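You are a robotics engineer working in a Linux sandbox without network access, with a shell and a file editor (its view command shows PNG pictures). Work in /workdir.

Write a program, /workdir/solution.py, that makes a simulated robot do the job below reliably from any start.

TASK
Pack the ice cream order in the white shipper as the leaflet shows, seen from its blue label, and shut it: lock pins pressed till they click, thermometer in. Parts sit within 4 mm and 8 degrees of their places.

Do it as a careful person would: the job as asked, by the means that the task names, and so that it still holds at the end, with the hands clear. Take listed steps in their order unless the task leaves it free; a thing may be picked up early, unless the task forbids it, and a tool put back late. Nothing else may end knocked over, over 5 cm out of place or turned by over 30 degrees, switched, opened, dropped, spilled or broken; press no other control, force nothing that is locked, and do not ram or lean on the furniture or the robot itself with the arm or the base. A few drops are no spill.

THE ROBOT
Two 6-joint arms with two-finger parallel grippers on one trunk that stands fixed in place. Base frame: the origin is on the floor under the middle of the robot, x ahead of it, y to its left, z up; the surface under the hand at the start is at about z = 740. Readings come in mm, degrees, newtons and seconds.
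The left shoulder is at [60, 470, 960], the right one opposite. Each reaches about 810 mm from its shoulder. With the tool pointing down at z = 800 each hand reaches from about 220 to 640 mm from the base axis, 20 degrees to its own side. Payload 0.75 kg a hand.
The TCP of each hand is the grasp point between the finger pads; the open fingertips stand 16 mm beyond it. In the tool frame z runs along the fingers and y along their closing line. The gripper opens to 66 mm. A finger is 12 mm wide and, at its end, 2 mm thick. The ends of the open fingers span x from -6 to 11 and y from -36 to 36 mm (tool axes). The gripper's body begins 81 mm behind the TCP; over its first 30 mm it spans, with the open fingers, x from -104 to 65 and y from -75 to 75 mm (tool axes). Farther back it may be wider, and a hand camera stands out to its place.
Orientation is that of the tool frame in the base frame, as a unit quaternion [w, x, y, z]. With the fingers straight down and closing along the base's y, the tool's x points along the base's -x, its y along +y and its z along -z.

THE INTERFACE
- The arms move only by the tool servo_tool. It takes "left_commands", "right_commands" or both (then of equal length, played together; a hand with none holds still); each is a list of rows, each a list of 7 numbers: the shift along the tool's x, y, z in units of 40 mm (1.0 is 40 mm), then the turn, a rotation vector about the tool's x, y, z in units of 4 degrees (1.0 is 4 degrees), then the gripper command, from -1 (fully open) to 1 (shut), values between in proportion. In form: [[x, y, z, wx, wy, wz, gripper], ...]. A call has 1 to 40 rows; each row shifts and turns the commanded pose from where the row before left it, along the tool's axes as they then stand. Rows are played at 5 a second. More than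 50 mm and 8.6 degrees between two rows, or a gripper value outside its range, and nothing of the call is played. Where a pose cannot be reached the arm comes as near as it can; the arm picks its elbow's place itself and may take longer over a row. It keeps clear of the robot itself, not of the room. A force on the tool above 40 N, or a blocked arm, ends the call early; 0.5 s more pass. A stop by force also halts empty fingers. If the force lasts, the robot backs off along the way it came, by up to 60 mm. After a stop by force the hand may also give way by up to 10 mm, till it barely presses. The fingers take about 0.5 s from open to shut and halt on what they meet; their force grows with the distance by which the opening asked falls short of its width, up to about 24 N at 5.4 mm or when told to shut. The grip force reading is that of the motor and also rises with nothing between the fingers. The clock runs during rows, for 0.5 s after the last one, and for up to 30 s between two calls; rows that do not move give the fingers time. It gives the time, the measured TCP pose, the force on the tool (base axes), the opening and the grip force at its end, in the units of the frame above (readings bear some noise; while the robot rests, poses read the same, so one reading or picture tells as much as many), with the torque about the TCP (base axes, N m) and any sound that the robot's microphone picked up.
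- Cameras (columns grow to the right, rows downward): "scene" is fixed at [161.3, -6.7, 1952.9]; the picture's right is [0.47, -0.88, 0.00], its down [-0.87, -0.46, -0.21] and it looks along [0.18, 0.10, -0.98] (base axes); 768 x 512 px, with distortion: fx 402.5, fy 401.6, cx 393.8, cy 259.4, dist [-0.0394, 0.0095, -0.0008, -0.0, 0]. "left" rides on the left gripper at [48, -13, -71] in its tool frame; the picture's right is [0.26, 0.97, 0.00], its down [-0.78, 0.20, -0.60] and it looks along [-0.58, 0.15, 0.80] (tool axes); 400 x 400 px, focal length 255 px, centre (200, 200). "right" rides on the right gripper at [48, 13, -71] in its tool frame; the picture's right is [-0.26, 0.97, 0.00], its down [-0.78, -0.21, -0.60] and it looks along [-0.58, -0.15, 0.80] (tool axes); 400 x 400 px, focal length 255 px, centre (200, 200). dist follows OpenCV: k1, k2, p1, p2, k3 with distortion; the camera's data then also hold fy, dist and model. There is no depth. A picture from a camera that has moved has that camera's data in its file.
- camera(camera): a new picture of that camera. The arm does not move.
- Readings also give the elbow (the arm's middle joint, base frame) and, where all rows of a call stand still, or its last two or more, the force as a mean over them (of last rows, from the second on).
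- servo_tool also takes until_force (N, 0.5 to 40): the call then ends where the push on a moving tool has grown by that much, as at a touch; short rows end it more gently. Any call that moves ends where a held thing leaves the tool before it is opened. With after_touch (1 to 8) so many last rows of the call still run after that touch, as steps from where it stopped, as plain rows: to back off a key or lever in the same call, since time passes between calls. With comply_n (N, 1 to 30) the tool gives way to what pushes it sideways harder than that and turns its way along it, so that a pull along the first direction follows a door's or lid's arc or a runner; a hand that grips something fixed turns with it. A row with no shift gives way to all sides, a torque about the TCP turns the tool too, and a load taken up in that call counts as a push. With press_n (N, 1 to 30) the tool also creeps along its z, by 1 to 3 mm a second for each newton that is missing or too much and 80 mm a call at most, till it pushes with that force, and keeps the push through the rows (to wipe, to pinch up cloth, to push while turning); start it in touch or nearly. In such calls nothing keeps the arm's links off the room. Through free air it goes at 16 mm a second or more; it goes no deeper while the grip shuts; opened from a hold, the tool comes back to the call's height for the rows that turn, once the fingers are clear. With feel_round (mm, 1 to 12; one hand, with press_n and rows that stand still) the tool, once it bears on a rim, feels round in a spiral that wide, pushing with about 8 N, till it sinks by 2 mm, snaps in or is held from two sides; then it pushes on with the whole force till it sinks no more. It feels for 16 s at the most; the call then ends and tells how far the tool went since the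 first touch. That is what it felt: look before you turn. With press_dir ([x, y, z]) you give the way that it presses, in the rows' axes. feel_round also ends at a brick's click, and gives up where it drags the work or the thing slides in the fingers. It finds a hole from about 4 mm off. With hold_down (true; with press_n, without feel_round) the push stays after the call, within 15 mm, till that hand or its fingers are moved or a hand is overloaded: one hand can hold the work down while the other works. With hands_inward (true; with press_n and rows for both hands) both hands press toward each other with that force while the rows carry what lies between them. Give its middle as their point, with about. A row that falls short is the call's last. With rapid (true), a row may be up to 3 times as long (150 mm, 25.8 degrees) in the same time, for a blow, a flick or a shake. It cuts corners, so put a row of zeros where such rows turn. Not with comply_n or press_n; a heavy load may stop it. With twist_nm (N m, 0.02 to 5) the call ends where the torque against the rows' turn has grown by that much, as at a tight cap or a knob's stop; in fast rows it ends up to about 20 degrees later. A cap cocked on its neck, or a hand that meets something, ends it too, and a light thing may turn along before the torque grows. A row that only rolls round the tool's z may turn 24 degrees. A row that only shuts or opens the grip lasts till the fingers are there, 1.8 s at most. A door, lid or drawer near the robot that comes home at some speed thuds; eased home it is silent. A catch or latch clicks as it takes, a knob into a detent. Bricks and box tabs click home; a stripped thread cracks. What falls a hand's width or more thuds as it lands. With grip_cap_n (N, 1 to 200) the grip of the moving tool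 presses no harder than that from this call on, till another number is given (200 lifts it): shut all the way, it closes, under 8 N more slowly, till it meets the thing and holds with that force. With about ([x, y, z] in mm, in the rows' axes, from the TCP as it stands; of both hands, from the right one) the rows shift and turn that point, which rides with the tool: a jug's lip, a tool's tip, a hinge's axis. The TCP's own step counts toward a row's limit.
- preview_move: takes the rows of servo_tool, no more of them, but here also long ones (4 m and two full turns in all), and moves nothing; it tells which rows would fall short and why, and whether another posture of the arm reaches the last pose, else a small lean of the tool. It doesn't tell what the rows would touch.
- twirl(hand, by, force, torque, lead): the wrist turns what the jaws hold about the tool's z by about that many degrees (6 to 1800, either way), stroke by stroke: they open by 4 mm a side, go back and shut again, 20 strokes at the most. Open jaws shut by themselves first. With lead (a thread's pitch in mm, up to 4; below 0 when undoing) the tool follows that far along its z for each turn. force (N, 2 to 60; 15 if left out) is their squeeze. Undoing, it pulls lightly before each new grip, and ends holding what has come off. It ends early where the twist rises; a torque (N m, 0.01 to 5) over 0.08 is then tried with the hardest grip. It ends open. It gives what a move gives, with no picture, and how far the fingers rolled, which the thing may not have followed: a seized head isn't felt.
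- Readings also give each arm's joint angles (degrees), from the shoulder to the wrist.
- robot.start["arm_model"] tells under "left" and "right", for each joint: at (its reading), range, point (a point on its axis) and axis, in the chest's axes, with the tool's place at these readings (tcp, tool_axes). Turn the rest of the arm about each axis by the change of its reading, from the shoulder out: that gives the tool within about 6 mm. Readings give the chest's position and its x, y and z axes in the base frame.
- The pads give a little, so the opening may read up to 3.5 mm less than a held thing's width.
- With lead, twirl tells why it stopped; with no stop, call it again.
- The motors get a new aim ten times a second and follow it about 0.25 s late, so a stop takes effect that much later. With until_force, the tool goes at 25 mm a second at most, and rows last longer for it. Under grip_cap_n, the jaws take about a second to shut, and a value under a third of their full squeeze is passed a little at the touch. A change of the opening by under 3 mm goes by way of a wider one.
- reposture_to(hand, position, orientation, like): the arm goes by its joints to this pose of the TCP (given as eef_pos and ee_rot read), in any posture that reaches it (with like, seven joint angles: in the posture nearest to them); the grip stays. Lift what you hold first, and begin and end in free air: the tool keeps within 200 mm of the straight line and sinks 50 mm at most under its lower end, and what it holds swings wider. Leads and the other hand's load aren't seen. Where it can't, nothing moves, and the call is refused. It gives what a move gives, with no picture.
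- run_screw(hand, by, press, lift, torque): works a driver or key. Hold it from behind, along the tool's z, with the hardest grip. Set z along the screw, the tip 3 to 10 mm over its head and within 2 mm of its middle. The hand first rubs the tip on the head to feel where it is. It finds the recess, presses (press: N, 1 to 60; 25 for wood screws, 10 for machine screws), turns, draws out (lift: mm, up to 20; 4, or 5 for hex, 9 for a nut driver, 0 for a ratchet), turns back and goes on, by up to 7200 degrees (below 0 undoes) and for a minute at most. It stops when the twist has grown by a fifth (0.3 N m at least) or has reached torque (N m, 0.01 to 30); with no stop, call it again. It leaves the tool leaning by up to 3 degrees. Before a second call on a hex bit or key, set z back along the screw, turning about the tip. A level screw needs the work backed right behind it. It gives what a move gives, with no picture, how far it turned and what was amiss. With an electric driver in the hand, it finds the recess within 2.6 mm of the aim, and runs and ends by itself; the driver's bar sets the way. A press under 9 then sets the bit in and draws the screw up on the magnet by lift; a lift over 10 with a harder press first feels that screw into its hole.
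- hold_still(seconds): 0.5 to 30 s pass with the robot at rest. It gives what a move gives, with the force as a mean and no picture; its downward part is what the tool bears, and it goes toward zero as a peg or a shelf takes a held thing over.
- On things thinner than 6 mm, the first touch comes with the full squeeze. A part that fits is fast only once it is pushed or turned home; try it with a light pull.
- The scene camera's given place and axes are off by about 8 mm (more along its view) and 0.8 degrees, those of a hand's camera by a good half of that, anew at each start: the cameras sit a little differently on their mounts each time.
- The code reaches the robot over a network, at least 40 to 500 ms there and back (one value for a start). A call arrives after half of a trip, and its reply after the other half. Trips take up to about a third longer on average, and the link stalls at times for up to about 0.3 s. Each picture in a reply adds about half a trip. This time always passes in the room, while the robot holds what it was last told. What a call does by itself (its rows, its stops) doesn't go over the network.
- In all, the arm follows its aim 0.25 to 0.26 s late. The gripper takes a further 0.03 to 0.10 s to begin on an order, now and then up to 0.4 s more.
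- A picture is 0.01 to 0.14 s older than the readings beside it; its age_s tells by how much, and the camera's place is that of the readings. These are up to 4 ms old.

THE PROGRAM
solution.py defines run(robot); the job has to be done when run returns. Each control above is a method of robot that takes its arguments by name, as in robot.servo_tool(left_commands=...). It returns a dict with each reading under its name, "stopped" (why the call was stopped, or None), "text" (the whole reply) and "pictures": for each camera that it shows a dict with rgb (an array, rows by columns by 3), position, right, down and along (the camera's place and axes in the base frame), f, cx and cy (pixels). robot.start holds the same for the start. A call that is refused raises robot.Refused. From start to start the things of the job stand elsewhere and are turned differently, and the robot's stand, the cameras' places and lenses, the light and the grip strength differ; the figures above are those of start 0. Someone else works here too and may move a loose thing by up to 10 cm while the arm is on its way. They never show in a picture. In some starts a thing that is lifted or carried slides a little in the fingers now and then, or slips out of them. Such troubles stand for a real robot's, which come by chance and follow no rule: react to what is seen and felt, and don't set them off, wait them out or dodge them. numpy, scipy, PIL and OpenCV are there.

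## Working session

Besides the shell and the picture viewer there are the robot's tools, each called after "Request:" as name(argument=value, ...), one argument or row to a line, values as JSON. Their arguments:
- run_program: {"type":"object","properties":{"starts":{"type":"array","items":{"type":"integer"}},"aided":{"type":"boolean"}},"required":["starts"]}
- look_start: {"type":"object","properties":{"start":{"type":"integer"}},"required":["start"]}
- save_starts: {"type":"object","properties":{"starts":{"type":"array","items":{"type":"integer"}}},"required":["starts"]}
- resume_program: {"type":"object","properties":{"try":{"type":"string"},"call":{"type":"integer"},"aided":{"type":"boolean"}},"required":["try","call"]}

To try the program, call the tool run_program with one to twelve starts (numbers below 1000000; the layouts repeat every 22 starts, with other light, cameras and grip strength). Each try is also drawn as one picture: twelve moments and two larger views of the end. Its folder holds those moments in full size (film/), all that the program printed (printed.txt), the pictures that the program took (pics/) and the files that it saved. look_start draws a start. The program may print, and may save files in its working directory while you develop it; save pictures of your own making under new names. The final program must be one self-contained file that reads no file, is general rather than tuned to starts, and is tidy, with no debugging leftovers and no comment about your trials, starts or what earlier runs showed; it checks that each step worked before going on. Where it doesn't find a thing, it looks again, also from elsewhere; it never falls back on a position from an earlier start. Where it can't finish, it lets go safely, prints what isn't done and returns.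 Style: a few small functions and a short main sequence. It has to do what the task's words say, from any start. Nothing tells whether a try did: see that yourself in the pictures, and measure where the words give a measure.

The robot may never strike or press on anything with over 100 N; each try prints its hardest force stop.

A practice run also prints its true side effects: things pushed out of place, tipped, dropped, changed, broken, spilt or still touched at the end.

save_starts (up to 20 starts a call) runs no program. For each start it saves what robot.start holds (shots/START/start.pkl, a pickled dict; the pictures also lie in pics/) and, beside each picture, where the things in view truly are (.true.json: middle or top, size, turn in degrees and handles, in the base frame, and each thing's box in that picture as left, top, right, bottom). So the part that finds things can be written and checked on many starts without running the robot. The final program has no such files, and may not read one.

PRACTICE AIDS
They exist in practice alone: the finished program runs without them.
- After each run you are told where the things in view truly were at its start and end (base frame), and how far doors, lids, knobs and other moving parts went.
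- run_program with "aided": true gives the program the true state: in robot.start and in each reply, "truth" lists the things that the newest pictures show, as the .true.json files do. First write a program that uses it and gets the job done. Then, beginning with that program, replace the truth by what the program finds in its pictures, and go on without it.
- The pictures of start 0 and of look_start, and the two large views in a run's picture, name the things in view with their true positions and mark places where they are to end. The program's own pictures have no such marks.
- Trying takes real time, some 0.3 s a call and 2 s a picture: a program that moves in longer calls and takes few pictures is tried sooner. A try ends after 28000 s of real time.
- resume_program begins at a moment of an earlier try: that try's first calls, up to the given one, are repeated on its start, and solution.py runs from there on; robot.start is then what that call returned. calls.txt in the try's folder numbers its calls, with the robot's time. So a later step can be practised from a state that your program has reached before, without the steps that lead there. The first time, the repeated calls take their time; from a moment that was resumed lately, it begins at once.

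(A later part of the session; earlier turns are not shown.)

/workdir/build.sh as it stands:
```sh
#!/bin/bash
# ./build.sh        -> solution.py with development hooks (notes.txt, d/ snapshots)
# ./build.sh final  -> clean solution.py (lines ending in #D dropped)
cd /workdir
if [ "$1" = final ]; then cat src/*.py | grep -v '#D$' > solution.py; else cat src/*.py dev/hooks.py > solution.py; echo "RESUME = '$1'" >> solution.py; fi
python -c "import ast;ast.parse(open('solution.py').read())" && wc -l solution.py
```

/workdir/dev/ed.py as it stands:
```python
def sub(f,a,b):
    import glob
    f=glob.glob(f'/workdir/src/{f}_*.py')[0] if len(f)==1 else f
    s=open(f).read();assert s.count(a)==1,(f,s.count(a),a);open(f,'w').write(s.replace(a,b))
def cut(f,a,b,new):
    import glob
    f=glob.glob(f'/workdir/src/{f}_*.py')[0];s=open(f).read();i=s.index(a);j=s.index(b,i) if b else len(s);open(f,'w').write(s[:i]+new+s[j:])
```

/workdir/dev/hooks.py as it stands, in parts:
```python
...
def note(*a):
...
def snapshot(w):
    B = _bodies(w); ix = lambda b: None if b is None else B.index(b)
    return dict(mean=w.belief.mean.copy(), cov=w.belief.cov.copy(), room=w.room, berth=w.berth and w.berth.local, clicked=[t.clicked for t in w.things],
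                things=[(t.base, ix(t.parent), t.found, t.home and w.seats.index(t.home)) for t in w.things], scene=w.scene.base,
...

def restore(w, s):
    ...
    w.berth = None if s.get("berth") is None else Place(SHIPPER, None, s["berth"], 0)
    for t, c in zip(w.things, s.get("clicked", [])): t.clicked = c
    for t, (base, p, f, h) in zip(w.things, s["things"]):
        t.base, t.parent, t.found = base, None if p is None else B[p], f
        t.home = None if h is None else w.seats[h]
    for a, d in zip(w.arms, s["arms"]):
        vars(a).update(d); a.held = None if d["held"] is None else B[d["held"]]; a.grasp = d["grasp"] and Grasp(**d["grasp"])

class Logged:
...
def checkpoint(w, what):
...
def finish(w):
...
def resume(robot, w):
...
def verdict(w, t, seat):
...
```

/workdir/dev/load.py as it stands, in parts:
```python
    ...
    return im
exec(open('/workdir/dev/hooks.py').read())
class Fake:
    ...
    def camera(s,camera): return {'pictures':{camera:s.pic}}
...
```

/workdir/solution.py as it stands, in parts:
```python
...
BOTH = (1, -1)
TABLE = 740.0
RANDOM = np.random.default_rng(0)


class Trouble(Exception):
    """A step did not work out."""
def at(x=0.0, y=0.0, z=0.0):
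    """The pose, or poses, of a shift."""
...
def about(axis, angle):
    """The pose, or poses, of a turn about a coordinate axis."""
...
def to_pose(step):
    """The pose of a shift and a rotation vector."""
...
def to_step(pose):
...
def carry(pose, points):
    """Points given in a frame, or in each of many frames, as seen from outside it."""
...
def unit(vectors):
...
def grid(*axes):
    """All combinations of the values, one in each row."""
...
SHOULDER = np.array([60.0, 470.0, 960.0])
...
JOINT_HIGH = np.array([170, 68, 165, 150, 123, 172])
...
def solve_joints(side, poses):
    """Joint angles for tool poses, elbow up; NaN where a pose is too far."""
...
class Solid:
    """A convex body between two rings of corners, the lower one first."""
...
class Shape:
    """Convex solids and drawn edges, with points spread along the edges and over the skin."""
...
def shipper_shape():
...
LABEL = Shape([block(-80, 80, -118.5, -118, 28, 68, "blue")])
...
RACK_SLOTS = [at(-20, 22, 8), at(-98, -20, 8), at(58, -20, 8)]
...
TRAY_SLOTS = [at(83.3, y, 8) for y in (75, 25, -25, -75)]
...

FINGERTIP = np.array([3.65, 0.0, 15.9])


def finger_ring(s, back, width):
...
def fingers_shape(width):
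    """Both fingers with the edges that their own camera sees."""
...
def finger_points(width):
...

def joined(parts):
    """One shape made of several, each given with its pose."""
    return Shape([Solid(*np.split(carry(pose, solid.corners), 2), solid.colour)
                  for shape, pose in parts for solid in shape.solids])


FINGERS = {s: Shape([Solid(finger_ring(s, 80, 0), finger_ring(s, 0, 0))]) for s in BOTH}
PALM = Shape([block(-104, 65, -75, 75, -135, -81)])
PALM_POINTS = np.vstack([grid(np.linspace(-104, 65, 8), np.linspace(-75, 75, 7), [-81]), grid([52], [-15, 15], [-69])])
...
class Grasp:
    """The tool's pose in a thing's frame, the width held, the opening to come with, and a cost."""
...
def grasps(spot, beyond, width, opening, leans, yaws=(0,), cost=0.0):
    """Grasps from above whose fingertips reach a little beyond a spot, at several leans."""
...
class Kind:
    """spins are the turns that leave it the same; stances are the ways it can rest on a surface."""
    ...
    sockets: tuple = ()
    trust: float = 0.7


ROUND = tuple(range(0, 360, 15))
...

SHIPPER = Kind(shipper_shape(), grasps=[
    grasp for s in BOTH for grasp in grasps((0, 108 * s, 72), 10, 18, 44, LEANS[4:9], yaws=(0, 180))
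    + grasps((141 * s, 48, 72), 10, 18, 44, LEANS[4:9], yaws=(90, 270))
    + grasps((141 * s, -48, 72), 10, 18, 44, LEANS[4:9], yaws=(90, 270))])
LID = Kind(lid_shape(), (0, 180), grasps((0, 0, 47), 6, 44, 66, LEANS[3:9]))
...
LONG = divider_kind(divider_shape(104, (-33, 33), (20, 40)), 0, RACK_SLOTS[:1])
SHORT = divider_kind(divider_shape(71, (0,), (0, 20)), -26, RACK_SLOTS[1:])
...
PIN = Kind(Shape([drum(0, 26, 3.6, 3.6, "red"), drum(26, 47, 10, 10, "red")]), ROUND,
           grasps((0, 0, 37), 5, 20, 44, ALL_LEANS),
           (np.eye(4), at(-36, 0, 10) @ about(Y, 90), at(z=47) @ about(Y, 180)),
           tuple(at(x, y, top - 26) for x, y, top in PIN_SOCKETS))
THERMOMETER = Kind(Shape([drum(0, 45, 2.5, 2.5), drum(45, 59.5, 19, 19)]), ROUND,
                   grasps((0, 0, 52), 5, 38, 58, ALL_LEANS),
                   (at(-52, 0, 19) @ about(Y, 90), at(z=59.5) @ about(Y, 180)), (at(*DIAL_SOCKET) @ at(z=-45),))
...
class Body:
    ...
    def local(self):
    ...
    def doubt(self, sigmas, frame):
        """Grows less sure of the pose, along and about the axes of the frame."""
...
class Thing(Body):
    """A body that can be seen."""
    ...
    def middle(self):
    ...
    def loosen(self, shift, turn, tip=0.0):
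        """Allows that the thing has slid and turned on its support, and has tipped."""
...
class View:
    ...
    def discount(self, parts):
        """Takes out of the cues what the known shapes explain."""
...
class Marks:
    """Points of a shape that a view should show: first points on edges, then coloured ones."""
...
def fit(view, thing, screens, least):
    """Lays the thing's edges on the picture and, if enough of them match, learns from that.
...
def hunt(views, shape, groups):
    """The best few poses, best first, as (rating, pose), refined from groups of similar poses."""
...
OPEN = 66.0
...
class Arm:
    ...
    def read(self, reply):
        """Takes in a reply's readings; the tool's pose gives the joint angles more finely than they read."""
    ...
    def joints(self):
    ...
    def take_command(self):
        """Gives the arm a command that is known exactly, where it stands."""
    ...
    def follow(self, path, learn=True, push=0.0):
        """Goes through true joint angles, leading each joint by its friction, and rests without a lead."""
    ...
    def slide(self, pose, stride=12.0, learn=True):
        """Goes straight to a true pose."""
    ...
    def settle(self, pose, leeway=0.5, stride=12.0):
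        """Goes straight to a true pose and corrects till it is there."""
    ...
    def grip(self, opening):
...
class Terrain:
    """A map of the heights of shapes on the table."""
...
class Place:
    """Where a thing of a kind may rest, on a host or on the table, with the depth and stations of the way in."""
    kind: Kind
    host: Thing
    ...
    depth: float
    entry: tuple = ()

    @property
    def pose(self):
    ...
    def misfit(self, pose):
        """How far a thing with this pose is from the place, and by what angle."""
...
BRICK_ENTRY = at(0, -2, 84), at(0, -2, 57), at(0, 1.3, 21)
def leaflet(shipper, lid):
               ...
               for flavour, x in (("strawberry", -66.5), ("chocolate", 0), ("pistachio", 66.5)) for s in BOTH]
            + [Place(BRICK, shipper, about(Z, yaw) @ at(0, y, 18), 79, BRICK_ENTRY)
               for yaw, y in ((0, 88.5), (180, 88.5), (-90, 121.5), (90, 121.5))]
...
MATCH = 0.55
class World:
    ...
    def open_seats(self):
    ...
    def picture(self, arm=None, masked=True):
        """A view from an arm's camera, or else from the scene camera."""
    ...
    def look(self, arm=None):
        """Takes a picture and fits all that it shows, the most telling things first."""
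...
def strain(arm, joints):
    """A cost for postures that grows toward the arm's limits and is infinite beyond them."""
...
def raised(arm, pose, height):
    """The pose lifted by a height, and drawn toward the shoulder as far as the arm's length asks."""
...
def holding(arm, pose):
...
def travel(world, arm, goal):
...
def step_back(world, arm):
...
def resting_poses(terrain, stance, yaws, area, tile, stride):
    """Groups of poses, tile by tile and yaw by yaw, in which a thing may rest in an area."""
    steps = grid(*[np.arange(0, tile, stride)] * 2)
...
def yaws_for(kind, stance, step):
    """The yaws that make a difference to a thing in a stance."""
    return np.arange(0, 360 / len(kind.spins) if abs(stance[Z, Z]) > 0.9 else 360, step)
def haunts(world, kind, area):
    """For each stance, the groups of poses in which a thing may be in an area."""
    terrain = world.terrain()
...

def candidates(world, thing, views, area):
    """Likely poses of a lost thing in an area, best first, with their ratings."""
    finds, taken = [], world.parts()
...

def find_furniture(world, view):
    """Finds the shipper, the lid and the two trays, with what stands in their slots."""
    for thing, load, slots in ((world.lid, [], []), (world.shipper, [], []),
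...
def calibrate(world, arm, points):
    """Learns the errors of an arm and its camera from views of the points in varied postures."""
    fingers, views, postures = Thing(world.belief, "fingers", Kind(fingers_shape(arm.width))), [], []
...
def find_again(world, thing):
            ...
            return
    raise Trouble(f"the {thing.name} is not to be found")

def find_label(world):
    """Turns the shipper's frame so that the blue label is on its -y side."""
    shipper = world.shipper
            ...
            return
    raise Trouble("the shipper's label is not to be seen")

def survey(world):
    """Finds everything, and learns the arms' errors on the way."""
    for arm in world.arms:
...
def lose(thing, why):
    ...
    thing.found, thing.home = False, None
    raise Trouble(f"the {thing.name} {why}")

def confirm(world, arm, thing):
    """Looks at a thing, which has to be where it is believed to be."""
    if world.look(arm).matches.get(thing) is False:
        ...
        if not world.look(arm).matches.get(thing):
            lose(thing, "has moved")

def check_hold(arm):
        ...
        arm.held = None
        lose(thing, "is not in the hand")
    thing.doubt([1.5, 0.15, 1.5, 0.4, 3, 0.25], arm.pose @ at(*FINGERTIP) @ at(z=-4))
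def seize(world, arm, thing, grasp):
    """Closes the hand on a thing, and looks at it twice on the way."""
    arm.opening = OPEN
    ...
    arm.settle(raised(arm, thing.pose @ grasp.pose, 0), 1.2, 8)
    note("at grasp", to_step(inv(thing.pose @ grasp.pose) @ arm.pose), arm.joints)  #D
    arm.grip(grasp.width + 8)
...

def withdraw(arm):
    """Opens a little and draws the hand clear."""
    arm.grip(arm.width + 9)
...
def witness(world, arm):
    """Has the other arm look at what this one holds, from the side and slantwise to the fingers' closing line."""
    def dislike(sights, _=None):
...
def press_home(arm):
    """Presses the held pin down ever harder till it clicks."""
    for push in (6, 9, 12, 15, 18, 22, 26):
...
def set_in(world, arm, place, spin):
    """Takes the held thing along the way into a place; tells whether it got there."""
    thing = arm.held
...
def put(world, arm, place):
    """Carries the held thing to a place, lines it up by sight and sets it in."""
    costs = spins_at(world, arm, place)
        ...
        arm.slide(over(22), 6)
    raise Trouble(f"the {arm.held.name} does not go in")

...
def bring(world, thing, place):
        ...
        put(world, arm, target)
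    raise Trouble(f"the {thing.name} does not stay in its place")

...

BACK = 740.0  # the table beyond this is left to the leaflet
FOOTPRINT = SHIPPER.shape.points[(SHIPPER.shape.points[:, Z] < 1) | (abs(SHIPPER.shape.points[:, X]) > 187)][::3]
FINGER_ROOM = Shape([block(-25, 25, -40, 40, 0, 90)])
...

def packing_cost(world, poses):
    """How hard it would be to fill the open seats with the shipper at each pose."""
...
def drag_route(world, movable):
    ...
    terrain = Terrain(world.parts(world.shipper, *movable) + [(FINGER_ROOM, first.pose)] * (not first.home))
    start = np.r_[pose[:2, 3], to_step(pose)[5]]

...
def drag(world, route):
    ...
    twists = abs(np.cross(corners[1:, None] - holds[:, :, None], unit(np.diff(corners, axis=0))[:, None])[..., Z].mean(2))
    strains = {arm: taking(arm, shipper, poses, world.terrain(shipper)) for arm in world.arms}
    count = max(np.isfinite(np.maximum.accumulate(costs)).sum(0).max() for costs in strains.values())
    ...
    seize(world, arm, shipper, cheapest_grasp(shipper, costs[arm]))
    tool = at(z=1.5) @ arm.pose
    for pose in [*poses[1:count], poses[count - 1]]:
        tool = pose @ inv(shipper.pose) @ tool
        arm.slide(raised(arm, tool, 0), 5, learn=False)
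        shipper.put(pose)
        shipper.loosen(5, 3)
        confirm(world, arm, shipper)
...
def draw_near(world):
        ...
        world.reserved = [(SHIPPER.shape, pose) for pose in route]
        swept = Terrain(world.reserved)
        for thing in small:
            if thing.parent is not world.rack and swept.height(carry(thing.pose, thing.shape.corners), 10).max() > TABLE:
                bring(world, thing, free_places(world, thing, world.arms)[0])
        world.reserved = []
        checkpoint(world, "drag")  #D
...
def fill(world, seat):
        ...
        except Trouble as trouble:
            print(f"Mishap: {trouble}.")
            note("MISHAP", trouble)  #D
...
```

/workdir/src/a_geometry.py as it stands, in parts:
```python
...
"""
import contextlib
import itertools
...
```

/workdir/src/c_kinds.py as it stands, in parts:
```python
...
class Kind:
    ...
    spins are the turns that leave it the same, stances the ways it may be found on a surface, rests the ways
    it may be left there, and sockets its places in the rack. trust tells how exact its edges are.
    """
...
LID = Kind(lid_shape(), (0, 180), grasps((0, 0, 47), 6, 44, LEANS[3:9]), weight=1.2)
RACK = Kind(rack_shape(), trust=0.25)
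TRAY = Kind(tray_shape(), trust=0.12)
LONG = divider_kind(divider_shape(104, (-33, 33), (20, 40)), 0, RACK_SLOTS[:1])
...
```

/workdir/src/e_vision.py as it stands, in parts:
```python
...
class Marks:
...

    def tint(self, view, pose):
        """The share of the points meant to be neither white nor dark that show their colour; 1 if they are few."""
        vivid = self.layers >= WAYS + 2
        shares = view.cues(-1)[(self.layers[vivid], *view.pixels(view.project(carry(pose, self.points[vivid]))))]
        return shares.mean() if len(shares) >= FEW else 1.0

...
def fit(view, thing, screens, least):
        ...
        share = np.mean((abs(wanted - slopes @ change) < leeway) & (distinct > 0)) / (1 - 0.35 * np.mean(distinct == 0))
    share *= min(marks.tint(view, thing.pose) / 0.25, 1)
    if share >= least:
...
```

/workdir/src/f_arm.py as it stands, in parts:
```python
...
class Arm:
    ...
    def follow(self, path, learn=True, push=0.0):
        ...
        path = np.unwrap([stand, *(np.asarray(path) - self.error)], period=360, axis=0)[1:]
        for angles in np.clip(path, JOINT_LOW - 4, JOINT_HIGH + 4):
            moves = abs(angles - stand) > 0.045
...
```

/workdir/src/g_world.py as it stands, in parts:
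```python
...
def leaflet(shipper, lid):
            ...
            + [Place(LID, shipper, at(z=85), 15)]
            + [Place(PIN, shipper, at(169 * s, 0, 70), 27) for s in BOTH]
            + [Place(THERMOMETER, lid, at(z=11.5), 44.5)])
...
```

```bash
cd /workdir && cat > tmp/e.py <<'EOF'
exec(open('/workdir/dev/ed.py').read())
sub('f','JOINT_LOW - 4, JOINT_HIGH + 4','JOINT_LOW - 2, JOINT_HIGH + 2')
sub('c','''it may be left there, and sockets its places in the rack. trust tells how exact its edges are.''','''it may be left there, and sockets its places in the rack. trust tells how exact its edges are, and tips
    by how much it may stand askew.''')
sub('c','''    trust: float = 0.7
''','''    trust: float = 0.7
    tips: float = 3.0
''')
sub('c','SHIPPER = Kind(shipper_shape(), grasps=[','SHIPPER = Kind(shipper_shape(), tips=0, grasps=[')
sub('c','trust=0.25)','trust=0.25, tips=0)')
sub('c','trust=0.12)','trust=0.12, tips=0)')
sub('g','''    """Where a thing of a kind may rest, on a host or on the table, with the depth and stations of the way in."""
''','''    """Where a thing of a kind may rest, on a host or on the table.

    depth is the length of the way in, entry its stations, and drop the height at which it ends.
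    """
''')
sub('g','''    entry: tuple = ()
''','''    entry: tuple = ()
    drop: float = -2.0
''')
sub('g','79, BRICK_ENTRY)','79, BRICK_ENTRY, drop=3)')
sub('g','at(169 * s, 0, 70), 27)','at(169 * s, 0, 70), 27, drop=7)')
sub('b','''def joined(parts):
    """One shape made of several, each given with its pose."""
    return Shape([Solid(*np.split(carry(pose, solid.corners), 2), solid.colour)
                  for shape, pose in parts for solid in shape.solids])


''','')
sub('b','''FINGERTIP = np.array([3.65, 0.0, 15.9])
''','''FINGERTIP = np.array([3.65, 0.0, 15.9])
PADS = at(*FINGERTIP) @ at(z=-4)
''')
EOF
python tmp/e.py
cat > src/i_find.py <<'EOF'
# ---------------------------------------------------------------- finding things

AREA = (np.array([210.0, -720.0]), np.array([810.0, 880.0]))


def laden(world, thing):
    """The shape of a thing together with all that rides on it."""
    load = [Solid(*np.split(carry(part.local, solid.corners), 2), solid.colour)
            for part in world.things if part.parent is thing for solid in part.shape.solids]
    return Shape(thing.shape.solids + load) if load else thing.shape


def resting_poses(terrain, stance, yaws, area, tile, stride):
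    """Groups of poses, tile by tile and yaw by yaw, in which a thing may rest in an area."""
    steps = grid(*[np.arange(0, tile, stride)] * 2)
    for corner in grid(*(np.arange(low, high, tile) for low, high in zip(*area))):
        spots = corner + steps
        heights = terrain.height(spots)
        for yaw in yaws:
            yield at(*spots.T, heights) @ about(Z, yaw) @ stance


def yaws_for(kind, stance, step):
    """The yaws that make a difference to a thing in a stance."""
    return np.arange(0, 360 / len(kind.spins) if abs(stance[Z, Z]) > 0.9 else 360, step)


def haunts(world, kind, area):
    """For each stance, the groups of poses in which a thing may be in an area."""
    terrain = world.terrain()
    fittings = [world.rack.pose @ socket for socket in kind.sockets]
    fittings += [seat.pose for seat in world.open_seats() if seat.kind is kind and world.room]
    for stance in kind.stances:
        yaws = yaws_for(kind, stance, 24 if kind.shape.radius < 50 else 10)
        yield [*resting_poses(terrain, stance, yaws, area, 210, 10), *(pose[None] for pose in fittings)]
        fittings = []


def candidates(world, thing, views, area):
    """Likely poses of a lost thing in an area, best first, with their ratings."""
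    finds, taken, whole = [], world.parts(), laden(world, thing)
    for view in views:
        view.discount(taken)
    for groups in haunts(world, thing.kind, area):
        others = list(taken)
        for rating, pose in hunt(views, whole, groups):
            if all(shape.distance(carry(inv(place) @ pose, thing.shape.bulk)) > 1.5 for shape, place in others):
                finds.append((rating, pose))
                others.append((thing.shape, pose))
        finds.sort(key=lambda find: -find[0])
        if finds and finds[0][0] > 0.35 and area is AREA:
            break
    note("candidates", thing.name, *[(round(float(r), 2), carry(p, thing.shape.middle).round(), round(float(p[2, 2]), 1)) for r, p in finds[:3]])  #D
    return finds


def examine(world, thing, pose):
    """Looks closely whether a thing has about this pose, twice if it is easily mistaken; gives the views."""
    if len(thing.kind.spins) == 1 and pose[:3, X] @ thing.pose[:3, X] < 0:
        pose = pose @ about(Z, 180)
    thing.put(pose)
    thing.loosen(6, 5, thing.kind.tips)
    thing.found, sights, views = True, [], []

    def sameness(lines, joints):
        return aslant(lines, joints) + sum(8 * np.exp(-3 * norm(lines - sight, axis=1)) for sight in sights)

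    for least in (0.62, 0.62) if thing.kind is THERMOMETER or pose[Z, Z] < 0.9 else (MATCH,):
        if thing.found:
            views.append(inspect(world, thing.middle, 150 + thing.shape.radius, sameness))
            sights.append(unit(thing.middle - views[-1].pose[:3, 3]))
            thing.found = bool(views[-1].shows(thing, least))
    return views


def find(world, thing, views, area):
    """Examines the likeliest places of a thing, and what lies around them, till one proves right."""
    for _, pose in candidates(world, thing, views, area)[:3]:
        fresh, spot = examine(world, thing, pose), thing.middle[:2]
        if not thing.found:
            for rating, nearby in candidates(world, thing, fresh, (spot - 210, spot + 200))[:1]:
                if rating > 0.3:
                    examine(world, thing, nearby)
        if thing.found:
            return


def find_again(world, thing):
    """Searches for a thing in its last place, then near that, then all over the table."""
    last = np.r_[np.clip(thing.middle[:2], *AREA), TABLE]
    views = examine(world, thing, thing.pose) if thing.middle[Z] > TABLE else []
    if views and not thing.found:
        views += [inspect(world, last, 380), inspect(world, last, 380, aslant)]
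        find(world, thing, views, (last[:2] - 210, last[:2] + 200))
    for dislike in (from_above, aslant):
        if not thing.found:
            views = [inspect(world, point, 400, dislike) for point in grid([350, 550], range(-400, 700, 250), [TABLE])]
            for arm in world.arms:
                (step_back if arm.held else park)(world, arm)
            find(world, thing, [world.look()] + views, AREA)
    if not thing.found:
        raise Trouble(f"the {thing.name} is not to be found")


def find_furniture(world, view):
    """Finds the shipper, the lid and the two trays, with what stands in their slots."""
    for thing, load, slots in ((world.lid, [], []), (world.shipper, [], []),
                               (world.rack, world.dividers, RACK_SLOTS), (world.tray, world.bricks, TRAY_SLOTS)):
        for part, slot in zip(load, slots):
            part.put(thing.pose @ slot, thing)
            part.loosen(1.5, 0.5)
            part.found = True
        thing.shape = laden(world, thing)
        groups = resting_poses(Terrain([]), np.eye(4), range(0, 360 if load else 180, 12), AREA, 315, 15)
        thing.put(hunt([view], thing.shape, groups)[0][1])
        thing.loosen(25, 3)
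        thing.found = (fit(view, thing, [], 0.3) or 0) >= 0.3
        thing.shape = thing.kind.shape
        note("furniture", thing.name, thing.found, to_step(thing.pose))  #D


def calibrate(world, arm, points):
    """Learns the errors of an arm and its camera from views of the points in varied postures."""
    fingers, views, postures = Thing(world.belief, "fingers", Kind(fingers_shape(arm.width))), [], []
    fingers.put(arm.pose, arm)

    def sameness(sights, joints):
        return from_above(sights, joints) / 2 + sum(
            3 * np.exp(-norm((joints - other)[:, 3:] / [25, 25, 70], axis=1)) for other in postures)

    for point in points:
        _, pose = viewpoint(world, arm, point, 380, sameness)
        if pose is not None:
            travel(world, arm, pose)
            if len(views) < 2:
                fit(world.picture(arm, masked=False), fingers, [], MATCH)
            views.append(world.look(arm))
            postures.append(arm.joints)
    note("offset", world.belief.mean[arm.offset], np.sqrt(np.diag(world.belief.cov))[arm.offset], world.belief.mean[arm.camera.slot])  #D
    return views


def label_odds(world, pose):
    """How blue the label's place would be with the shipper at this pose; undecided if it cannot be seen."""
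    def dislike(sights, joints):
        return 6 * norm(sights - unit(pose[:3, :3] @ [0, 1, -1]), axis=1) + 20 * (sights @ pose[:3, Y] < 0.2)

    view = inspect(world, carry(pose, LABEL.middle), 280, dislike)
    seen = min(world.shipper.pose @ about(Z, [0, 180]), key=lambda turned: norm(turned[:3, X] - pose[:3, X]))
    if unit(carry(seen, LABEL.middle) - view.pose[:3, 3]) @ seen[:3, Y] < 0.15:
        return 0.25
    return Marks(view, LABEL, seen, world.parts()).tint(view, seen, 0.25)


def find_label(world):
    """Turns the shipper's frame so that the blue label is on its -y side."""
    shipper = world.shipper
    near, far = sorted(about(Z, [0, 180]), key=lambda turn: -(shipper.pose @ turn)[:2, Y].sum())
    odds = label_odds(world, shipper.pose @ near)
    note("label", odds)  #D
    if odds < 0.5:
        odds -= label_odds(world, shipper.pose @ far)
        note("label", odds)  #D
    if abs(odds) < 0.15:
        raise Trouble("the shipper's label is not to be seen")
    shipper.put(shipper.pose @ (near if odds > 0 else far))
    shipper.loosen(3, 1)


def survey(world):
    """Finds everything, and learns the arms' errors on the way."""
    for thing in world.things:
        thing.found = False
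    for arm in world.arms:
        arm.take_command()
        park(world, arm)
    scene = world.picture()
    find_furniture(world, scene)
    rack, tray = world.rack.pose, world.tray.pose
    views = calibrate(world, world.left, [world.shipper.middle, world.lid.middle, world.shipper.middle,
                                          *carry(rack, [(130, 0, 0), (-50, 0, 0), (-230, 0, 0)])])[-3:]
    step_back(world, world.left)
    views += calibrate(world, world.right, carry(tray, [(50, 100, 40), (50, 0, 40), (0, 200, 40), (-100, 80, 0),
                                                        (-100, -150, 0), (100, -200, 0)]))[-3:]
    scene.pose = world.scene.pose
    for thing in world.things:
        if not thing.found:
            find(world, thing, [scene] + views, AREA)
    find_label(world)
    corners = np.vstack([carry(thing.pose, thing.shape.corners) for thing in world.things[:4]])[:, :2]
    world.room = corners.min(0), np.array([BACK, corners[:, Y].max()])


EOF
cat > src/j_plan.py <<'EOF'
# ---------------------------------------------------------------- choosing grasps and places

HOP = 4.0  # the cost of setting a thing down and taking it up again


def effort(arm, kind, choices, poses, lift):
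    """Tool poses for each pose, spin and grasp, and the strain of holding and lifting there."""
    tools = poses[..., None, None, :, :] @ about(Z, kind.spins)[:, None] @ [grasp.pose for grasp in choices]
    lifted = at(z=lift) @ tools
    ways = homeward(arm, lifted)
    excess = np.maximum(norm(ways, axis=-1) - 598, 0)
    lifted[..., :3, 3] += unit(ways) * excess[..., None]
    lean = np.degrees(np.arccos(np.clip(-tools[..., Z, Z], -1, 1)))
    costs = (sum(strain(arm, solve_joints(arm.side, ends)) for ends in (tools, lifted)) / 2
             + np.square(lean / 35) + excess / 3 + [grasp.cost / 2 for grasp in choices])
    return tools, np.where((lean < 56) & (excess < 16), costs, np.inf)


def options(arm, kind, choices, pose, lift, terrain, opening):
    """The cost of each spin and grasp for holding a thing at a pose, with the hand's room counted in."""
    tools, costs = effort(arm, kind, choices, pose, lift)
    usable = np.isfinite(costs)
    fingers, palm = carry(tools[usable], finger_points(opening)), carry(tools[usable], PALM_POINTS)
    for points, margin, gap, cost in ((fingers, 1, -3, np.inf), (fingers, 1, 1, 6), (fingers, 4, 1, 1.5),
                                      (fingers, 9, 1, 0.7), (palm, 16, 4, np.inf), (palm, 22, 14, 1)):
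        costs[usable] += np.where(terrain.gap(points, margin) < gap, cost, 0)
    return costs


def taking(arm, kind, pose, terrain):
    return options(arm, kind, kind.grasps, pose, 30, terrain, kind.grasps[0].opening)


def leaving(arm, choices, place, terrain):
    pose = at(z=np.clip(place.drop + 2, 0, 5)) @ place.pose
    return options(arm, place.kind, choices, pose, place.depth, terrain, choices[0].width + 6)


def free_places(world, thing, arms):
    """Places to set a thing aside, spread about where the arms reach best."""
    kind, terrain = thing.kind, Terrain(world.parts(thing) + world.reserved)
    places = [Place(kind, world.rack, socket, thing.shape.solids[-1].corners[0, Z] or 12) for socket in kind.sockets]
    places = [place for place in places if terrain.gap(carry(place.pose, [thing.shape.bulk]), 9) > 0]
    spots = grid(*(np.arange(low + 30, high - 30, 10) for low, high in zip(*world.room)))
    spots = spots[np.argsort(sum(np.square(norm(spots - SHOULDER[:2] * [1, arm.side], axis=1) - 430) for arm in arms))]
    heights = terrain.height(spots)
    spots = np.c_[spots, heights][(heights < TABLE + 10) & (terrain.height(spots, 22) < heights + 2)][:1500]
    turns = [about(Z, yaw) @ rest for rest in kind.rests for yaw in yaws_for(kind, rest, 30)]
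    for turn in turns:
        points = spots[:, None] + carry(turn, thing.shape.points[thing.shape.sharp][::3])
        left = spots[((points[..., :2] > world.room[0]) & (points[..., :2] < world.room[1])).all((1, 2))
                     & (terrain.height(points, 12).max(1) < spots[:, Z] + 2)]
        for _ in range(min(120 // len(turns), 40)):
            if len(left):
                places.append(Place(kind, None, at(*left[0]) @ turn, 0))
                left = left[norm(left - left[0], axis=1) > 25 + 3 * len(turns)]
    return places


def detours(world, thing, goals, arms):
    """The goals and places on the way to them, each with the cost of going on from there."""
    kind, terrain, stages = thing.kind, world.terrain(thing), free_places(world, thing, arms)
    ends = np.min([[leaving(arm, kind.grasps, goal, terrain).min(0) for arm in world.arms] for goal in goals], 0)
    holds = np.reshape([[taking(arm, kind, stage.pose, terrain).min(0) for arm in world.arms] for stage in stages],
                       (-1, *ends.shape))
    onward = np.full(len(stages), np.inf)
    for _ in range(3):
        carrying = np.minimum(ends, (holds + onward[:, None, None]).min(0, initial=np.inf))
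        onward = (holds + carrying).min((1, 2)) + HOP
    return dict(zip(stages, onward)) | dict.fromkeys(goals, 0)


def plan(world, thing, goals):
    """The arm and the grasp for the next move toward one of the goals, and the places where that move may end."""
    kind, terrain, stops = thing.kind, world.terrain(thing), dict.fromkeys(goals, 0)

    def finishing():
        return {arm: np.min([leaving(arm, kind.grasps, stop, terrain).min(0) + onward
                             for stop, onward in stops.items() if onward < np.inf], 0) for arm in world.arms}

    starts, ends = {arm: taking(arm, kind, thing.pose, terrain) for arm in world.arms}, finishing()
    giver, taker = (min(world.arms, key=lambda arm: costs[arm].min()) for costs in (starts, ends))
    if min((starts[arm] + ends[arm]).min() for arm in world.arms) > starts[giver].min() + ends[taker].min() + HOP:
        stops = detours(world, thing, goals, (giver, taker))
        ends = finishing()
    arm = min(world.arms, key=lambda arm: (starts[arm] + ends[arm]).min())
    note("plan", thing.name, arm.name, (starts[arm] + ends[arm]).min(), "start", starts[arm].min(), len(stops))  #D
    return arm, cheapest_grasp(thing, starts[arm] + ends[arm]), stops


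def cheapest_grasp(thing, costs):
    if not np.isfinite(costs.min()):
        raise Trouble(f"the {thing.name} cannot be grasped as it lies")
    spin, index = np.unravel_index(costs.argmin(), costs.shape)
    grasp = thing.kind.grasps[index]
    return Grasp(about(Z, thing.kind.spins[spin]) @ grasp.pose, grasp.width)


def cheapest_stop(world, arm, stops):
    """The best place, and the spin there, for what an arm holds, as it lies in the hand."""
    terrain, holds = world.terrain(), [Grasp(inv(arm.held.local), arm.grasp.width)]
    if abs(to_step(arm.held.local @ arm.grasp.pose)).max() < 8:
        holds.append(arm.grasp)
    costs = {stop: leaving(arm, holds, stop, terrain).min(1) + onward for stop, onward in stops.items()}
    place = min(costs, key=lambda stop: costs[stop].min())
    if not np.isfinite(costs[place].min()):
        raise Trouble(f"the {arm.held.name} cannot be set down as it is held")
    note("stop", "seat" if place in world.seats else to_step(place.pose), costs[place].min(), stops[place])  #D
    return place, about(Z, place.kind.spins[costs[place].argmin()])


EOF
cat > src/k_skills.py <<'EOF'
# ---------------------------------------------------------------- picking up and putting down

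def stand_off(world, arm, pose):
    """A pose back from a grasp, where the wide open fingers are clear of everything."""
    back = pose @ at(z=-30)
    return raised(arm, back, max(35, 15 - world.terrain().gap(carry(back, finger_points(OPEN)), 12)))


def lose(thing, why):
    """Marks a thing, or what it is seated in, as lost."""
    while thing.home:
        thing = thing.parent
    thing.put(thing.pose)
    thing.found = False
    raise Trouble(f"the {thing.name} {why}")


def confirm(world, arm, thing):
    """Looks at a thing, which has to be where it is believed to be."""
    if world.look(arm).shows(thing) is False:
        thing.loosen(8, 3, thing.kind.tips)
        if not world.look(arm).shows(thing):
            lose(thing, "has moved")


def check_hold(arm):
    """Makes sure that the fingers still hold the thing."""
    if not -3.9 < arm.width - arm.grasp.width < 3 or arm.width < 0.6:
        thing, arm.held = arm.held, None
        lose(thing, "is not in the hand")


def allow_slip(arm, amount):
    arm.held.doubt(amount * np.array([2, 0.2, 2, 0.5, 4, 0.3]), arm.pose @ PADS)


def seize(world, arm, thing, grasp):
    """Closes the hand on a thing, and looks at it twice on the way."""
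    arm.opening = OPEN
    travel(world, arm, stand_off(world, arm, thing.pose @ grasp.pose))
    thing.loosen(2, 1)
    confirm(world, arm, thing)
    arm.opening = grasp.opening
    arm.slide(raised(arm, thing.pose @ grasp.pose, 28))
    thing.loosen(1, 0.5)
    confirm(world, arm, thing)
    arm.settle(raised(arm, thing.pose @ grasp.pose, 0), 1.2, 8)
    note("at grasp", to_step(inv(thing.pose @ grasp.pose) @ arm.pose), arm.joints.round())  #D
    arm.grip(grasp.width + 8)
    arm.grip(0)
    note("gripped", arm.width)  #D


def withdraw(world, arm):
    """Opens a little and draws the hand clear."""
    arm.grip(arm.width + 9)
    arm.held = None
    arm.slide(raised(arm, arm.pose, 26), 6)
    arm.slide(stand_off(world, arm, arm.pose), 20)
    arm.grip(OPEN)


def take(world, arm, thing, grasp):
    """Grips a thing, which the fingers centre between them and which rides with the hand from then on."""
    seize(world, arm, thing, grasp)
    pads = grasp.pose @ PADS
    slip = to_step(inv(thing.pose @ pads) @ arm.pose @ PADS) * [1, 0, 1, 0, 1, 0]
    thing.put(arm.pose @ PADS @ inv(pads @ to_pose(slip)), arm)
    thing.doubt([1, 0.3, 1, 0.8, 1, 0.5], arm.pose @ PADS)
    arm.held, arm.grasp, thing.clicked = thing, grasp, False
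    check_hold(arm)


def witness(world, arm):
    """Has the other arm look at what this one holds, from the side and slantwise to the fingers' closing line."""
    def dislike(sights, _=None):
        return 14 * abs(sights[..., Z] + 0.6) + 4 * abs(abs(unit(sights[..., :2]) @ arm.pose[:2, Y]) - 0.65)

    other, point = arm.other, (arm.held.middle + arm.held.pose[:3, 3]) / 2
    sight = point - other.camera.pose[:3, 3]
    aside = norm(unit(sight) - other.pose[:3, :3] @ unit(FOCUS - other.camera.local[:3, 3]))
    if aside < 0.2 and norm(sight) < 400 and dislike(unit(sight)) < 2.5:
        return world.look(other)
    return inspect(world, point, 290, dislike)


def find_in_hand(world, arm, view):
    """Searches a view for the held thing, which may have swung or slid far between the fingers."""
    thing, before, pads = arm.held, arm.held.pose, arm.pose @ PADS
    for swing in (0, -20, 20, -40, 40, -60, 60, 0):
        thing.put(pads @ about(Y, swing) @ inv(pads) @ before, arm)
        allow_slip(arm, 2.5)
        if (fit(view, thing, world.parts(thing), 0.65) or 0) >= 0.65:
            note("found in hand", swing, to_step(thing.local @ arm.grasp.pose))  #D
            return


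def measure(world, arm, place, again=False):
    """Looks how the held thing stands to a place; with both hands' cameras where it has to fit into something."""
    check_hold(arm)
    allow_slip(arm, 0.4 if again else 1)
    if place.host:
        place.host.loosen(2, 1)
    view = world.look(arm) if not place.host else world.look(arm.other) if again else witness(world, arm)
    if view.shows(arm.held) is False:
        find_in_hand(world, arm, view)
    if place.host and not world.look(arm).shows(place.host) and not view.shows(place.host):
        confirm(world, arm, place.host)


def wiggle(arm, pose, size):
    """Bears down lightly with the held thing while circling and twisting it about a pose."""
    beat = np.arange(1, 29) * np.pi / 3.5
    swell = size * np.sin(beat / 8)
    poses = pose @ at(swell * np.cos(beat), swell * np.sin(beat)) @ about(Z, 0.4 * swell * np.sin(0.6 * beat))
    arm.follow([solve_joints(arm.side, holding(arm, pose)) for pose in poses], False, 1.7 * size)


def lower(arm, goal, slack=0.0):
    """Lets the held thing down to a pose step by step, and works it in where it catches sooner than the slack allows."""
    thing, lead = arm.held, np.zeros(3)
    sizes = [1.2, 1.8] if thing.kind in (PIN, THERMOMETER) else [2, 3, 4, 5]
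    for _ in range(40):
        height = (thing.pose - goal)[Z, 3]
        aim = at(z=height - 6 if height > 8 else 0) @ goal
        arm.slide(holding(arm, at(*lead) @ aim), 3.5, learn=False)
        left = (thing.pose - goal)[Z, 3]
        note("lower", to_step(inv(goal) @ thing.pose), lead)  #D
        caught = lead[Z] < -2 and left > height - 1.2
        if left < 2 or caught and left < slack:
            return True
        if caught and not sizes:
            break
        if caught:
            wiggle(arm, at(z=left) @ goal, sizes.pop(0))
            note("wiggled", to_step(inv(goal) @ thing.pose))  #D
        lead = np.clip(lead - (thing.pose - aim)[:3, 3] / 2, [-1.5, -1.5, -3], 1.5) * (not caught)
    return False


def press_home(arm):
    """Presses the held pin down ever harder till it clicks."""
    for push in (6, 9, 11, 13, 15, 17):
        if not arm.held.clicked:
            arm.follow([solve_joints(arm.side, raised(arm, arm.pose, -depth)) for depth in (1, 2, 2)], False, push)
            note("pressed", push, to_step(arm.held.pose))  #D
    arm.follow([arm.joints], False)
    return arm.held.clicked


def set_in(world, arm, place, spin):
    """Takes the held thing along the way into a place; tells whether it got there."""
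    thing = arm.held
    stations = [place.pose @ station @ spin for station in place.entry] or [at(z=place.depth + 5) @ place.pose @ spin]
    arm.settle(holding(arm, stations[0]), 1.0 if place.host else 3.0)
    note("over", to_step(inv(stations[0]) @ thing.pose), "in hand", to_step(thing.local @ arm.grasp.pose), arm.joints.round())  #D
    if not all(lower(arm, station) for station in stations[1:]):
        return False
    if thing.kind in (LONG, SHORT) and place.entry:
        measure(world, arm, place, again=True)
        note("entered", to_step(inv(place.pose @ spin) @ thing.pose))  #D
        if abs(thing.pose[Z, X]) > 0.028:
            return False
    end = at(z=place.drop) @ place.pose @ spin
    if thing.kind is PIN and place in world.seats:
        return lower(arm, end, 4) and press_home(arm)
    return lower(arm, end, 9)


def release(world, arm, place, pose):
    """Lets go of the held thing and looks whether it has come to rest at about this pose."""
    thing = arm.held
    check_hold(arm)
    thing.put(pose, place.host)
    thing.loosen(2.5, 3, 2.5)
    withdraw(world, arm)
    if place.host:
        place.host.loosen(2, 1)
        world.look(arm.other)
    confirm(world, arm, thing)


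def put(world, arm, place, spin):
    """Carries the held thing to a place, lines it up by sight and sets it in."""
    def over(height):
        return holding(arm, at(z=place.depth + height) @ place.pose @ spin)

    hold = arm.held.local
    travel(world, arm, over(22))
    for _ in range(5):
        measure(world, arm, place)
        if abs(to_step(arm.held.local @ inv(hold))[4]) > 12:
            raise Trouble(f"the {arm.held.name} has swung in the fingers")
        if place.host:
            arm.slide(over(12))
            measure(world, arm, place, again=True)
        if set_in(world, arm, place, spin):
            return release(world, arm, place, place.pose @ spin)
        arm.slide(over(22), 6)
    raise Trouble(f"the {arm.held.name} does not go in")


def sits(world, thing, place):
    distance, angle = place.misfit(thing.pose)
    if place not in world.seats:
        return distance < 10
    note("misfit", thing.name, distance, angle)  #D
    return thing.clicked and distance < 8 if thing.kind is PIN else distance < 3.3 and angle < 6


def bring(world, thing, goals):
    """Gets a thing to one of the places, in several moves if need be."""
    for _ in range(6):
        checkpoint(world, thing.name)  #D
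        if thing.parent in world.arms:
            arm, stops = thing.parent, detours(world, thing, goals, [thing.parent])
            put(world, arm, *cheapest_stop(world, arm, stops))
        near = min(goals, key=lambda goal: goal.misfit(thing.pose))
        if near.misfit(thing.pose)[0] < 12 and not sits(world, thing, near):
            thing.loosen(2, 2, 2)
            inspect(world, thing.middle, 150 + thing.shape.radius, aslant)
        if sits(world, thing, near):
            return
        arm, grasp, stops = plan(world, thing, goals)
        take(world, arm, thing, grasp)
        if thing.kind is PIN and near in world.seats and max(near.misfit(thing.pose)) < 12 and press_home(arm):
            release(world, arm, near, near.pose)
        else:
            arm.slide(raised(arm, arm.pose, 18), 5)
            check_hold(arm)
            put(world, arm, *cheapest_stop(world, arm, stops))
    raise Trouble(f"the {thing.name} does not stay in its place")


def set_aside(world, thing, arms):
    places = free_places(world, thing, arms)
    if not places:
        raise Trouble(f"there is no room to set the {thing.name} down")
    bring(world, thing, places)


EOF
cat > src/z_main.py <<'EOF'
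# ---------------------------------------------------------------- the job

def take_stock(world):
    """Draws the empty hands clear, and finds again what is lost or no longer shows in its place."""
    for arm in world.arms:
        if arm.held:
            with contextlib.suppress(Trouble):
                check_hold(arm)
        if not arm.held and arm.opening < OPEN:
            withdraw(world, arm)
    world.look()
    for thing in world.things:
        if not thing.found or thing.misses > 1 and not thing.home and thing.parent not in world.arms:
            note("STOCK", thing.name, thing.found, thing.misses)  #D
            find_again(world, thing)


def review(world):
    """Looks over the packed parts; those that do not sit right are to be done again."""
    packed = [thing for thing in world.things if thing.home]
    for thing in packed:
        thing.loosen(1, 1, 1)
    views = [inspect(world, point, 300) for point in carry(world.shipper.pose, [(-70, 0, 80), (70, 0, 80)])]
    for thing in packed:
        distance, angle = thing.home.misfit(thing.pose)
        note("review", thing.name, distance, angle, [view.shares.get(thing) and round(float(view.shares[thing]), 2) for view in views])  #D
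        if all(view.shows(thing, 0.35) is False for view in views):
            thing.home, thing.found = None, False
        elif any(view.shows(thing) for view in views) and (distance > 4 or angle > 8) and not thing.clicked:
            thing.home = None
    return all(thing.home for thing in packed)


def fill(world, seat):
    """Puts the nearest fitting part in a seat."""
    for arm in world.arms:
        if arm.held and arm.held.kind is not seat.kind:
            set_aside(world, arm.held, [arm])
    draw_near(world)
    spare = [thing for thing in world.things if thing.kind is seat.kind and not thing.home]
    thing = min(spare, key=lambda thing: (thing.parent not in world.arms, seat.misfit(thing.pose)))
    bring(world, thing, [seat])
    thing.put(thing.pose, seat.host)
    thing.loosen(1, 1, 1)
    thing.home = seat
    verdict(world, thing, seat)  #D


def advance(world):
    """Does the next step of the job; tells whether all is done and checked."""
    if not world.room:
        survey(world)
    take_stock(world)
    seats = world.open_seats()
    if not seats:
        return review(world)
    if seats[0].kind is not LID or world.lid.parent or review(world):
        fill(world, seats[0])
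    return False


def clear_hands(world):
    """Sets down what is still held, and takes the hands away."""
    for arm in world.arms * 3:
        with contextlib.suppress(Trouble, world.robot.Refused):
            if arm.held:
                set_aside(world, arm.held, [arm])
            if arm.opening < OPEN:
                withdraw(world, arm)
    for arm in world.arms:
        with contextlib.suppress(Trouble, world.robot.Refused):
            step_back(world, arm)


def run(robot):
    robot = Logged(robot)  #D
    world, tries, done = World(robot), collections.Counter(), False
    resume(robot, world)  #D
    while not done and tries[len(world.open_seats())] < 8:
        tries[len(world.open_seats())] += 1
        try:
            done = advance(world)
        except (Trouble, robot.Refused) as trouble:
            print(f"Mishap: {trouble}.")
            note("MISHAP", trouble)  #D
            checkpoint(world, "mishap")  #D
    clear_hands(world)
    parts = [thing.name for thing in world.things if not thing.home and any(seat.kind is thing.kind for seat in world.seats)]
    print("The order is packed and shut." if done else f"Not done: {', '.join(parts) or 'the last check'}.")
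    finish(world)  #D
EOF
cat > tmp/e.py <<'EOF'
exec(open('/workdir/dev/ed.py').read())
sub('a','import contextlib','import collections\nimport contextlib')
sub('a','TABLE = 740.0\n','TABLE = 740.0\nBACK = 740.0  # the table beyond this x is left to the leaflet\n')
sub('l','BACK = 740.0  # the table beyond this is left to the leaflet\n','')
sub('e','''    def tint(self, view, pose):
        """The share of the points meant to be neither white nor dark that show their colour; 1 if they are few."""''','''    def tint(self, view, pose, undecided):
        """The share of the points meant to be neither white nor dark that show their colour, unless they are few."""''')
sub('e','if len(shares) >= FEW else 1.0','if len(shares) >= FEW else undecided')
sub('e','marks.tint(view, thing.pose) / 0.25','marks.tint(view, thing.pose, 1) / 0.25')
sub('l','''def packing_cost(''','''def spot_of(pose):
    return np.r_[pose[:2, 3], np.degrees(np.arctan2(pose[Y, X], pose[X, X]))]


def packing_cost(''')
sub('l','start = np.r_[pose[:2, 3], to_step(pose)[5]]','start = spot_of(pose)')
sub('l','taking(arm, shipper, poses,','taking(arm, SHIPPER, poses,')
sub('l','''    tool = at(z=1.5) @ arm.pose
''','''    tool = arm.pose
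''')
sub('l','tool = pose @ inv(shipper.pose) @ tool','tool = pose @ inv(flat_poses(spot_of(shipper.pose))) @ tool')
sub('l','shipper.loosen(5, 3)','shipper.loosen(5, 3, 1.5)')
sub('l','''    withdraw(arm)
    shipper.loosen(3, 1.5)''','''    withdraw(world, arm)
    shipper.put(flat_poses(spot_of(shipper.pose)))
    shipper.loosen(4, 2)''')
sub('l','''            if thing.parent is not world.rack and swept.height(carry(thing.pose, thing.shape.corners), 10).max() > TABLE:
                bring(world, thing, free_places(world, thing, world.arms)[0])
''','''            if thing.parent is not world.rack and swept.height(carry(thing.pose, thing.shape.corners), 10).max() > TABLE:
                set_aside(world, thing, world.arms)
''')
sub('l','''        swept = Terrain(world.reserved)
''','''        swept = Terrain(world.reserved)
        for arm in world.arms:
            if arm.held:
                set_aside(world, arm.held, [arm])
''')
sub('/workdir/dev/hooks.py','clicked=[t.clicked for t in w.things],','clicked=[t.clicked for t in w.things], misses=[t.misses for t in w.things],')
sub('/workdir/dev/hooks.py','''t.clicked = c
''','''t.clicked = c
    for t, c in zip(w.things, s.get("misses", [])): t.misses = c
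''')
sub('/workdir/dev/hooks.py','Grasp(**d["grasp"])','Grasp(d["grasp"]["pose"], d["grasp"]["width"])')
sub('i','''    seen = min(world.shipper.pose @ about(Z, [0, 180]), key=lambda turned: norm(turned[:3, X] - pose[:3, X]))
    if unit(carry(seen, LABEL.middle) - view.pose[:3, 3]) @ seen[:3, Y] < 0.15:
        return 0.25
    return Marks(view, LABEL, seen, world.parts()).tint(view, seen, 0.25)''','''    pose = world.shipper.pose @ turn
    if unit(carry(pose, LABEL.middle) - view.pose[:3, 3]) @ pose[:3, Y] < 0.15:
        return 0.25
    return Marks(view, LABEL, pose, world.parts()).tint(view, pose, 0.25)''')
sub('i','''def label_odds(world, pose):
    """How blue the label's place would be with the shipper at this pose; undecided if it cannot be seen."""''','''def label_odds(world, turn):
    """How blue the label's place is with the shipper's frame turned so; undecided if it cannot be seen."""''')
sub('i','''    view = inspect(world, carry(pose, LABEL.middle), 280, dislike)''','''    pose = world.shipper.pose @ turn
    view = inspect(world, carry(pose, LABEL.middle), 280, dislike)''')
sub('i','label_odds(world, shipper.pose @ near)','label_odds(world, near)')
sub('i','label_odds(world, shipper.pose @ far)','label_odds(world, far)')
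EOF
python tmp/e.py; ./build.sh; python -m pyflakes solution.py 2>&1 | head; python - <<'EOF'
import json
for s in range(22):
    T=json.load(open(f'/workdir/shots/{s}/pics/000_scene.true.json'))['things']
    print(s,[(q['name'][:4],[round(c) for c in q['centre']],q['tilt']) for q in T if 'therm' in q['name'] or 'pin' in q['name']])
EOF
```

```text
2041 solution.py
python3.13: No module named pyflakes
0 [('dial', [359, 322, 778], 0)]
1 [('dial', [331, 297, 760], 93)]
2 [('dial', [359, 322, 778], 0)]
3 [('dial', [359, 322, 778], 0)]
4 [('dial', [551, 331, 769], 180)]
5 [('dial', [306, 399, 769], 180)]
6 [('dial', [468, 479, 769], 180)]
7 [('dial', [359, 422, 778], 0)]
8 [('dial', [409, 372, 778], 0)]
9 [('dial', [359, 322, 778], 0)]
10 [('dial', [359, 322, 778], 0)]
11 [('dial', [423, 392, 760], 94)]
12 [('dial', [497, 587, 769], 180)]
13 [('dial', [359, 422, 778], 0)]
14 [('dial', [331, 343, 759], 93)]
15 [('dial', [410, 412, 759], 93)]
16 [('dial', [259, 119, 769], 180)]
17 [('dial', [299, 508, 769], 180)]
18 [('dial', [409, 372, 778], 0)]
19 [('dial', [327, 361, 768], 93)]
20 [('dial', [313, 299, 759], 93)]
21 [('dial', [359, 322, 778], 0), ('lock', [277, 37, 763], 0)]
```

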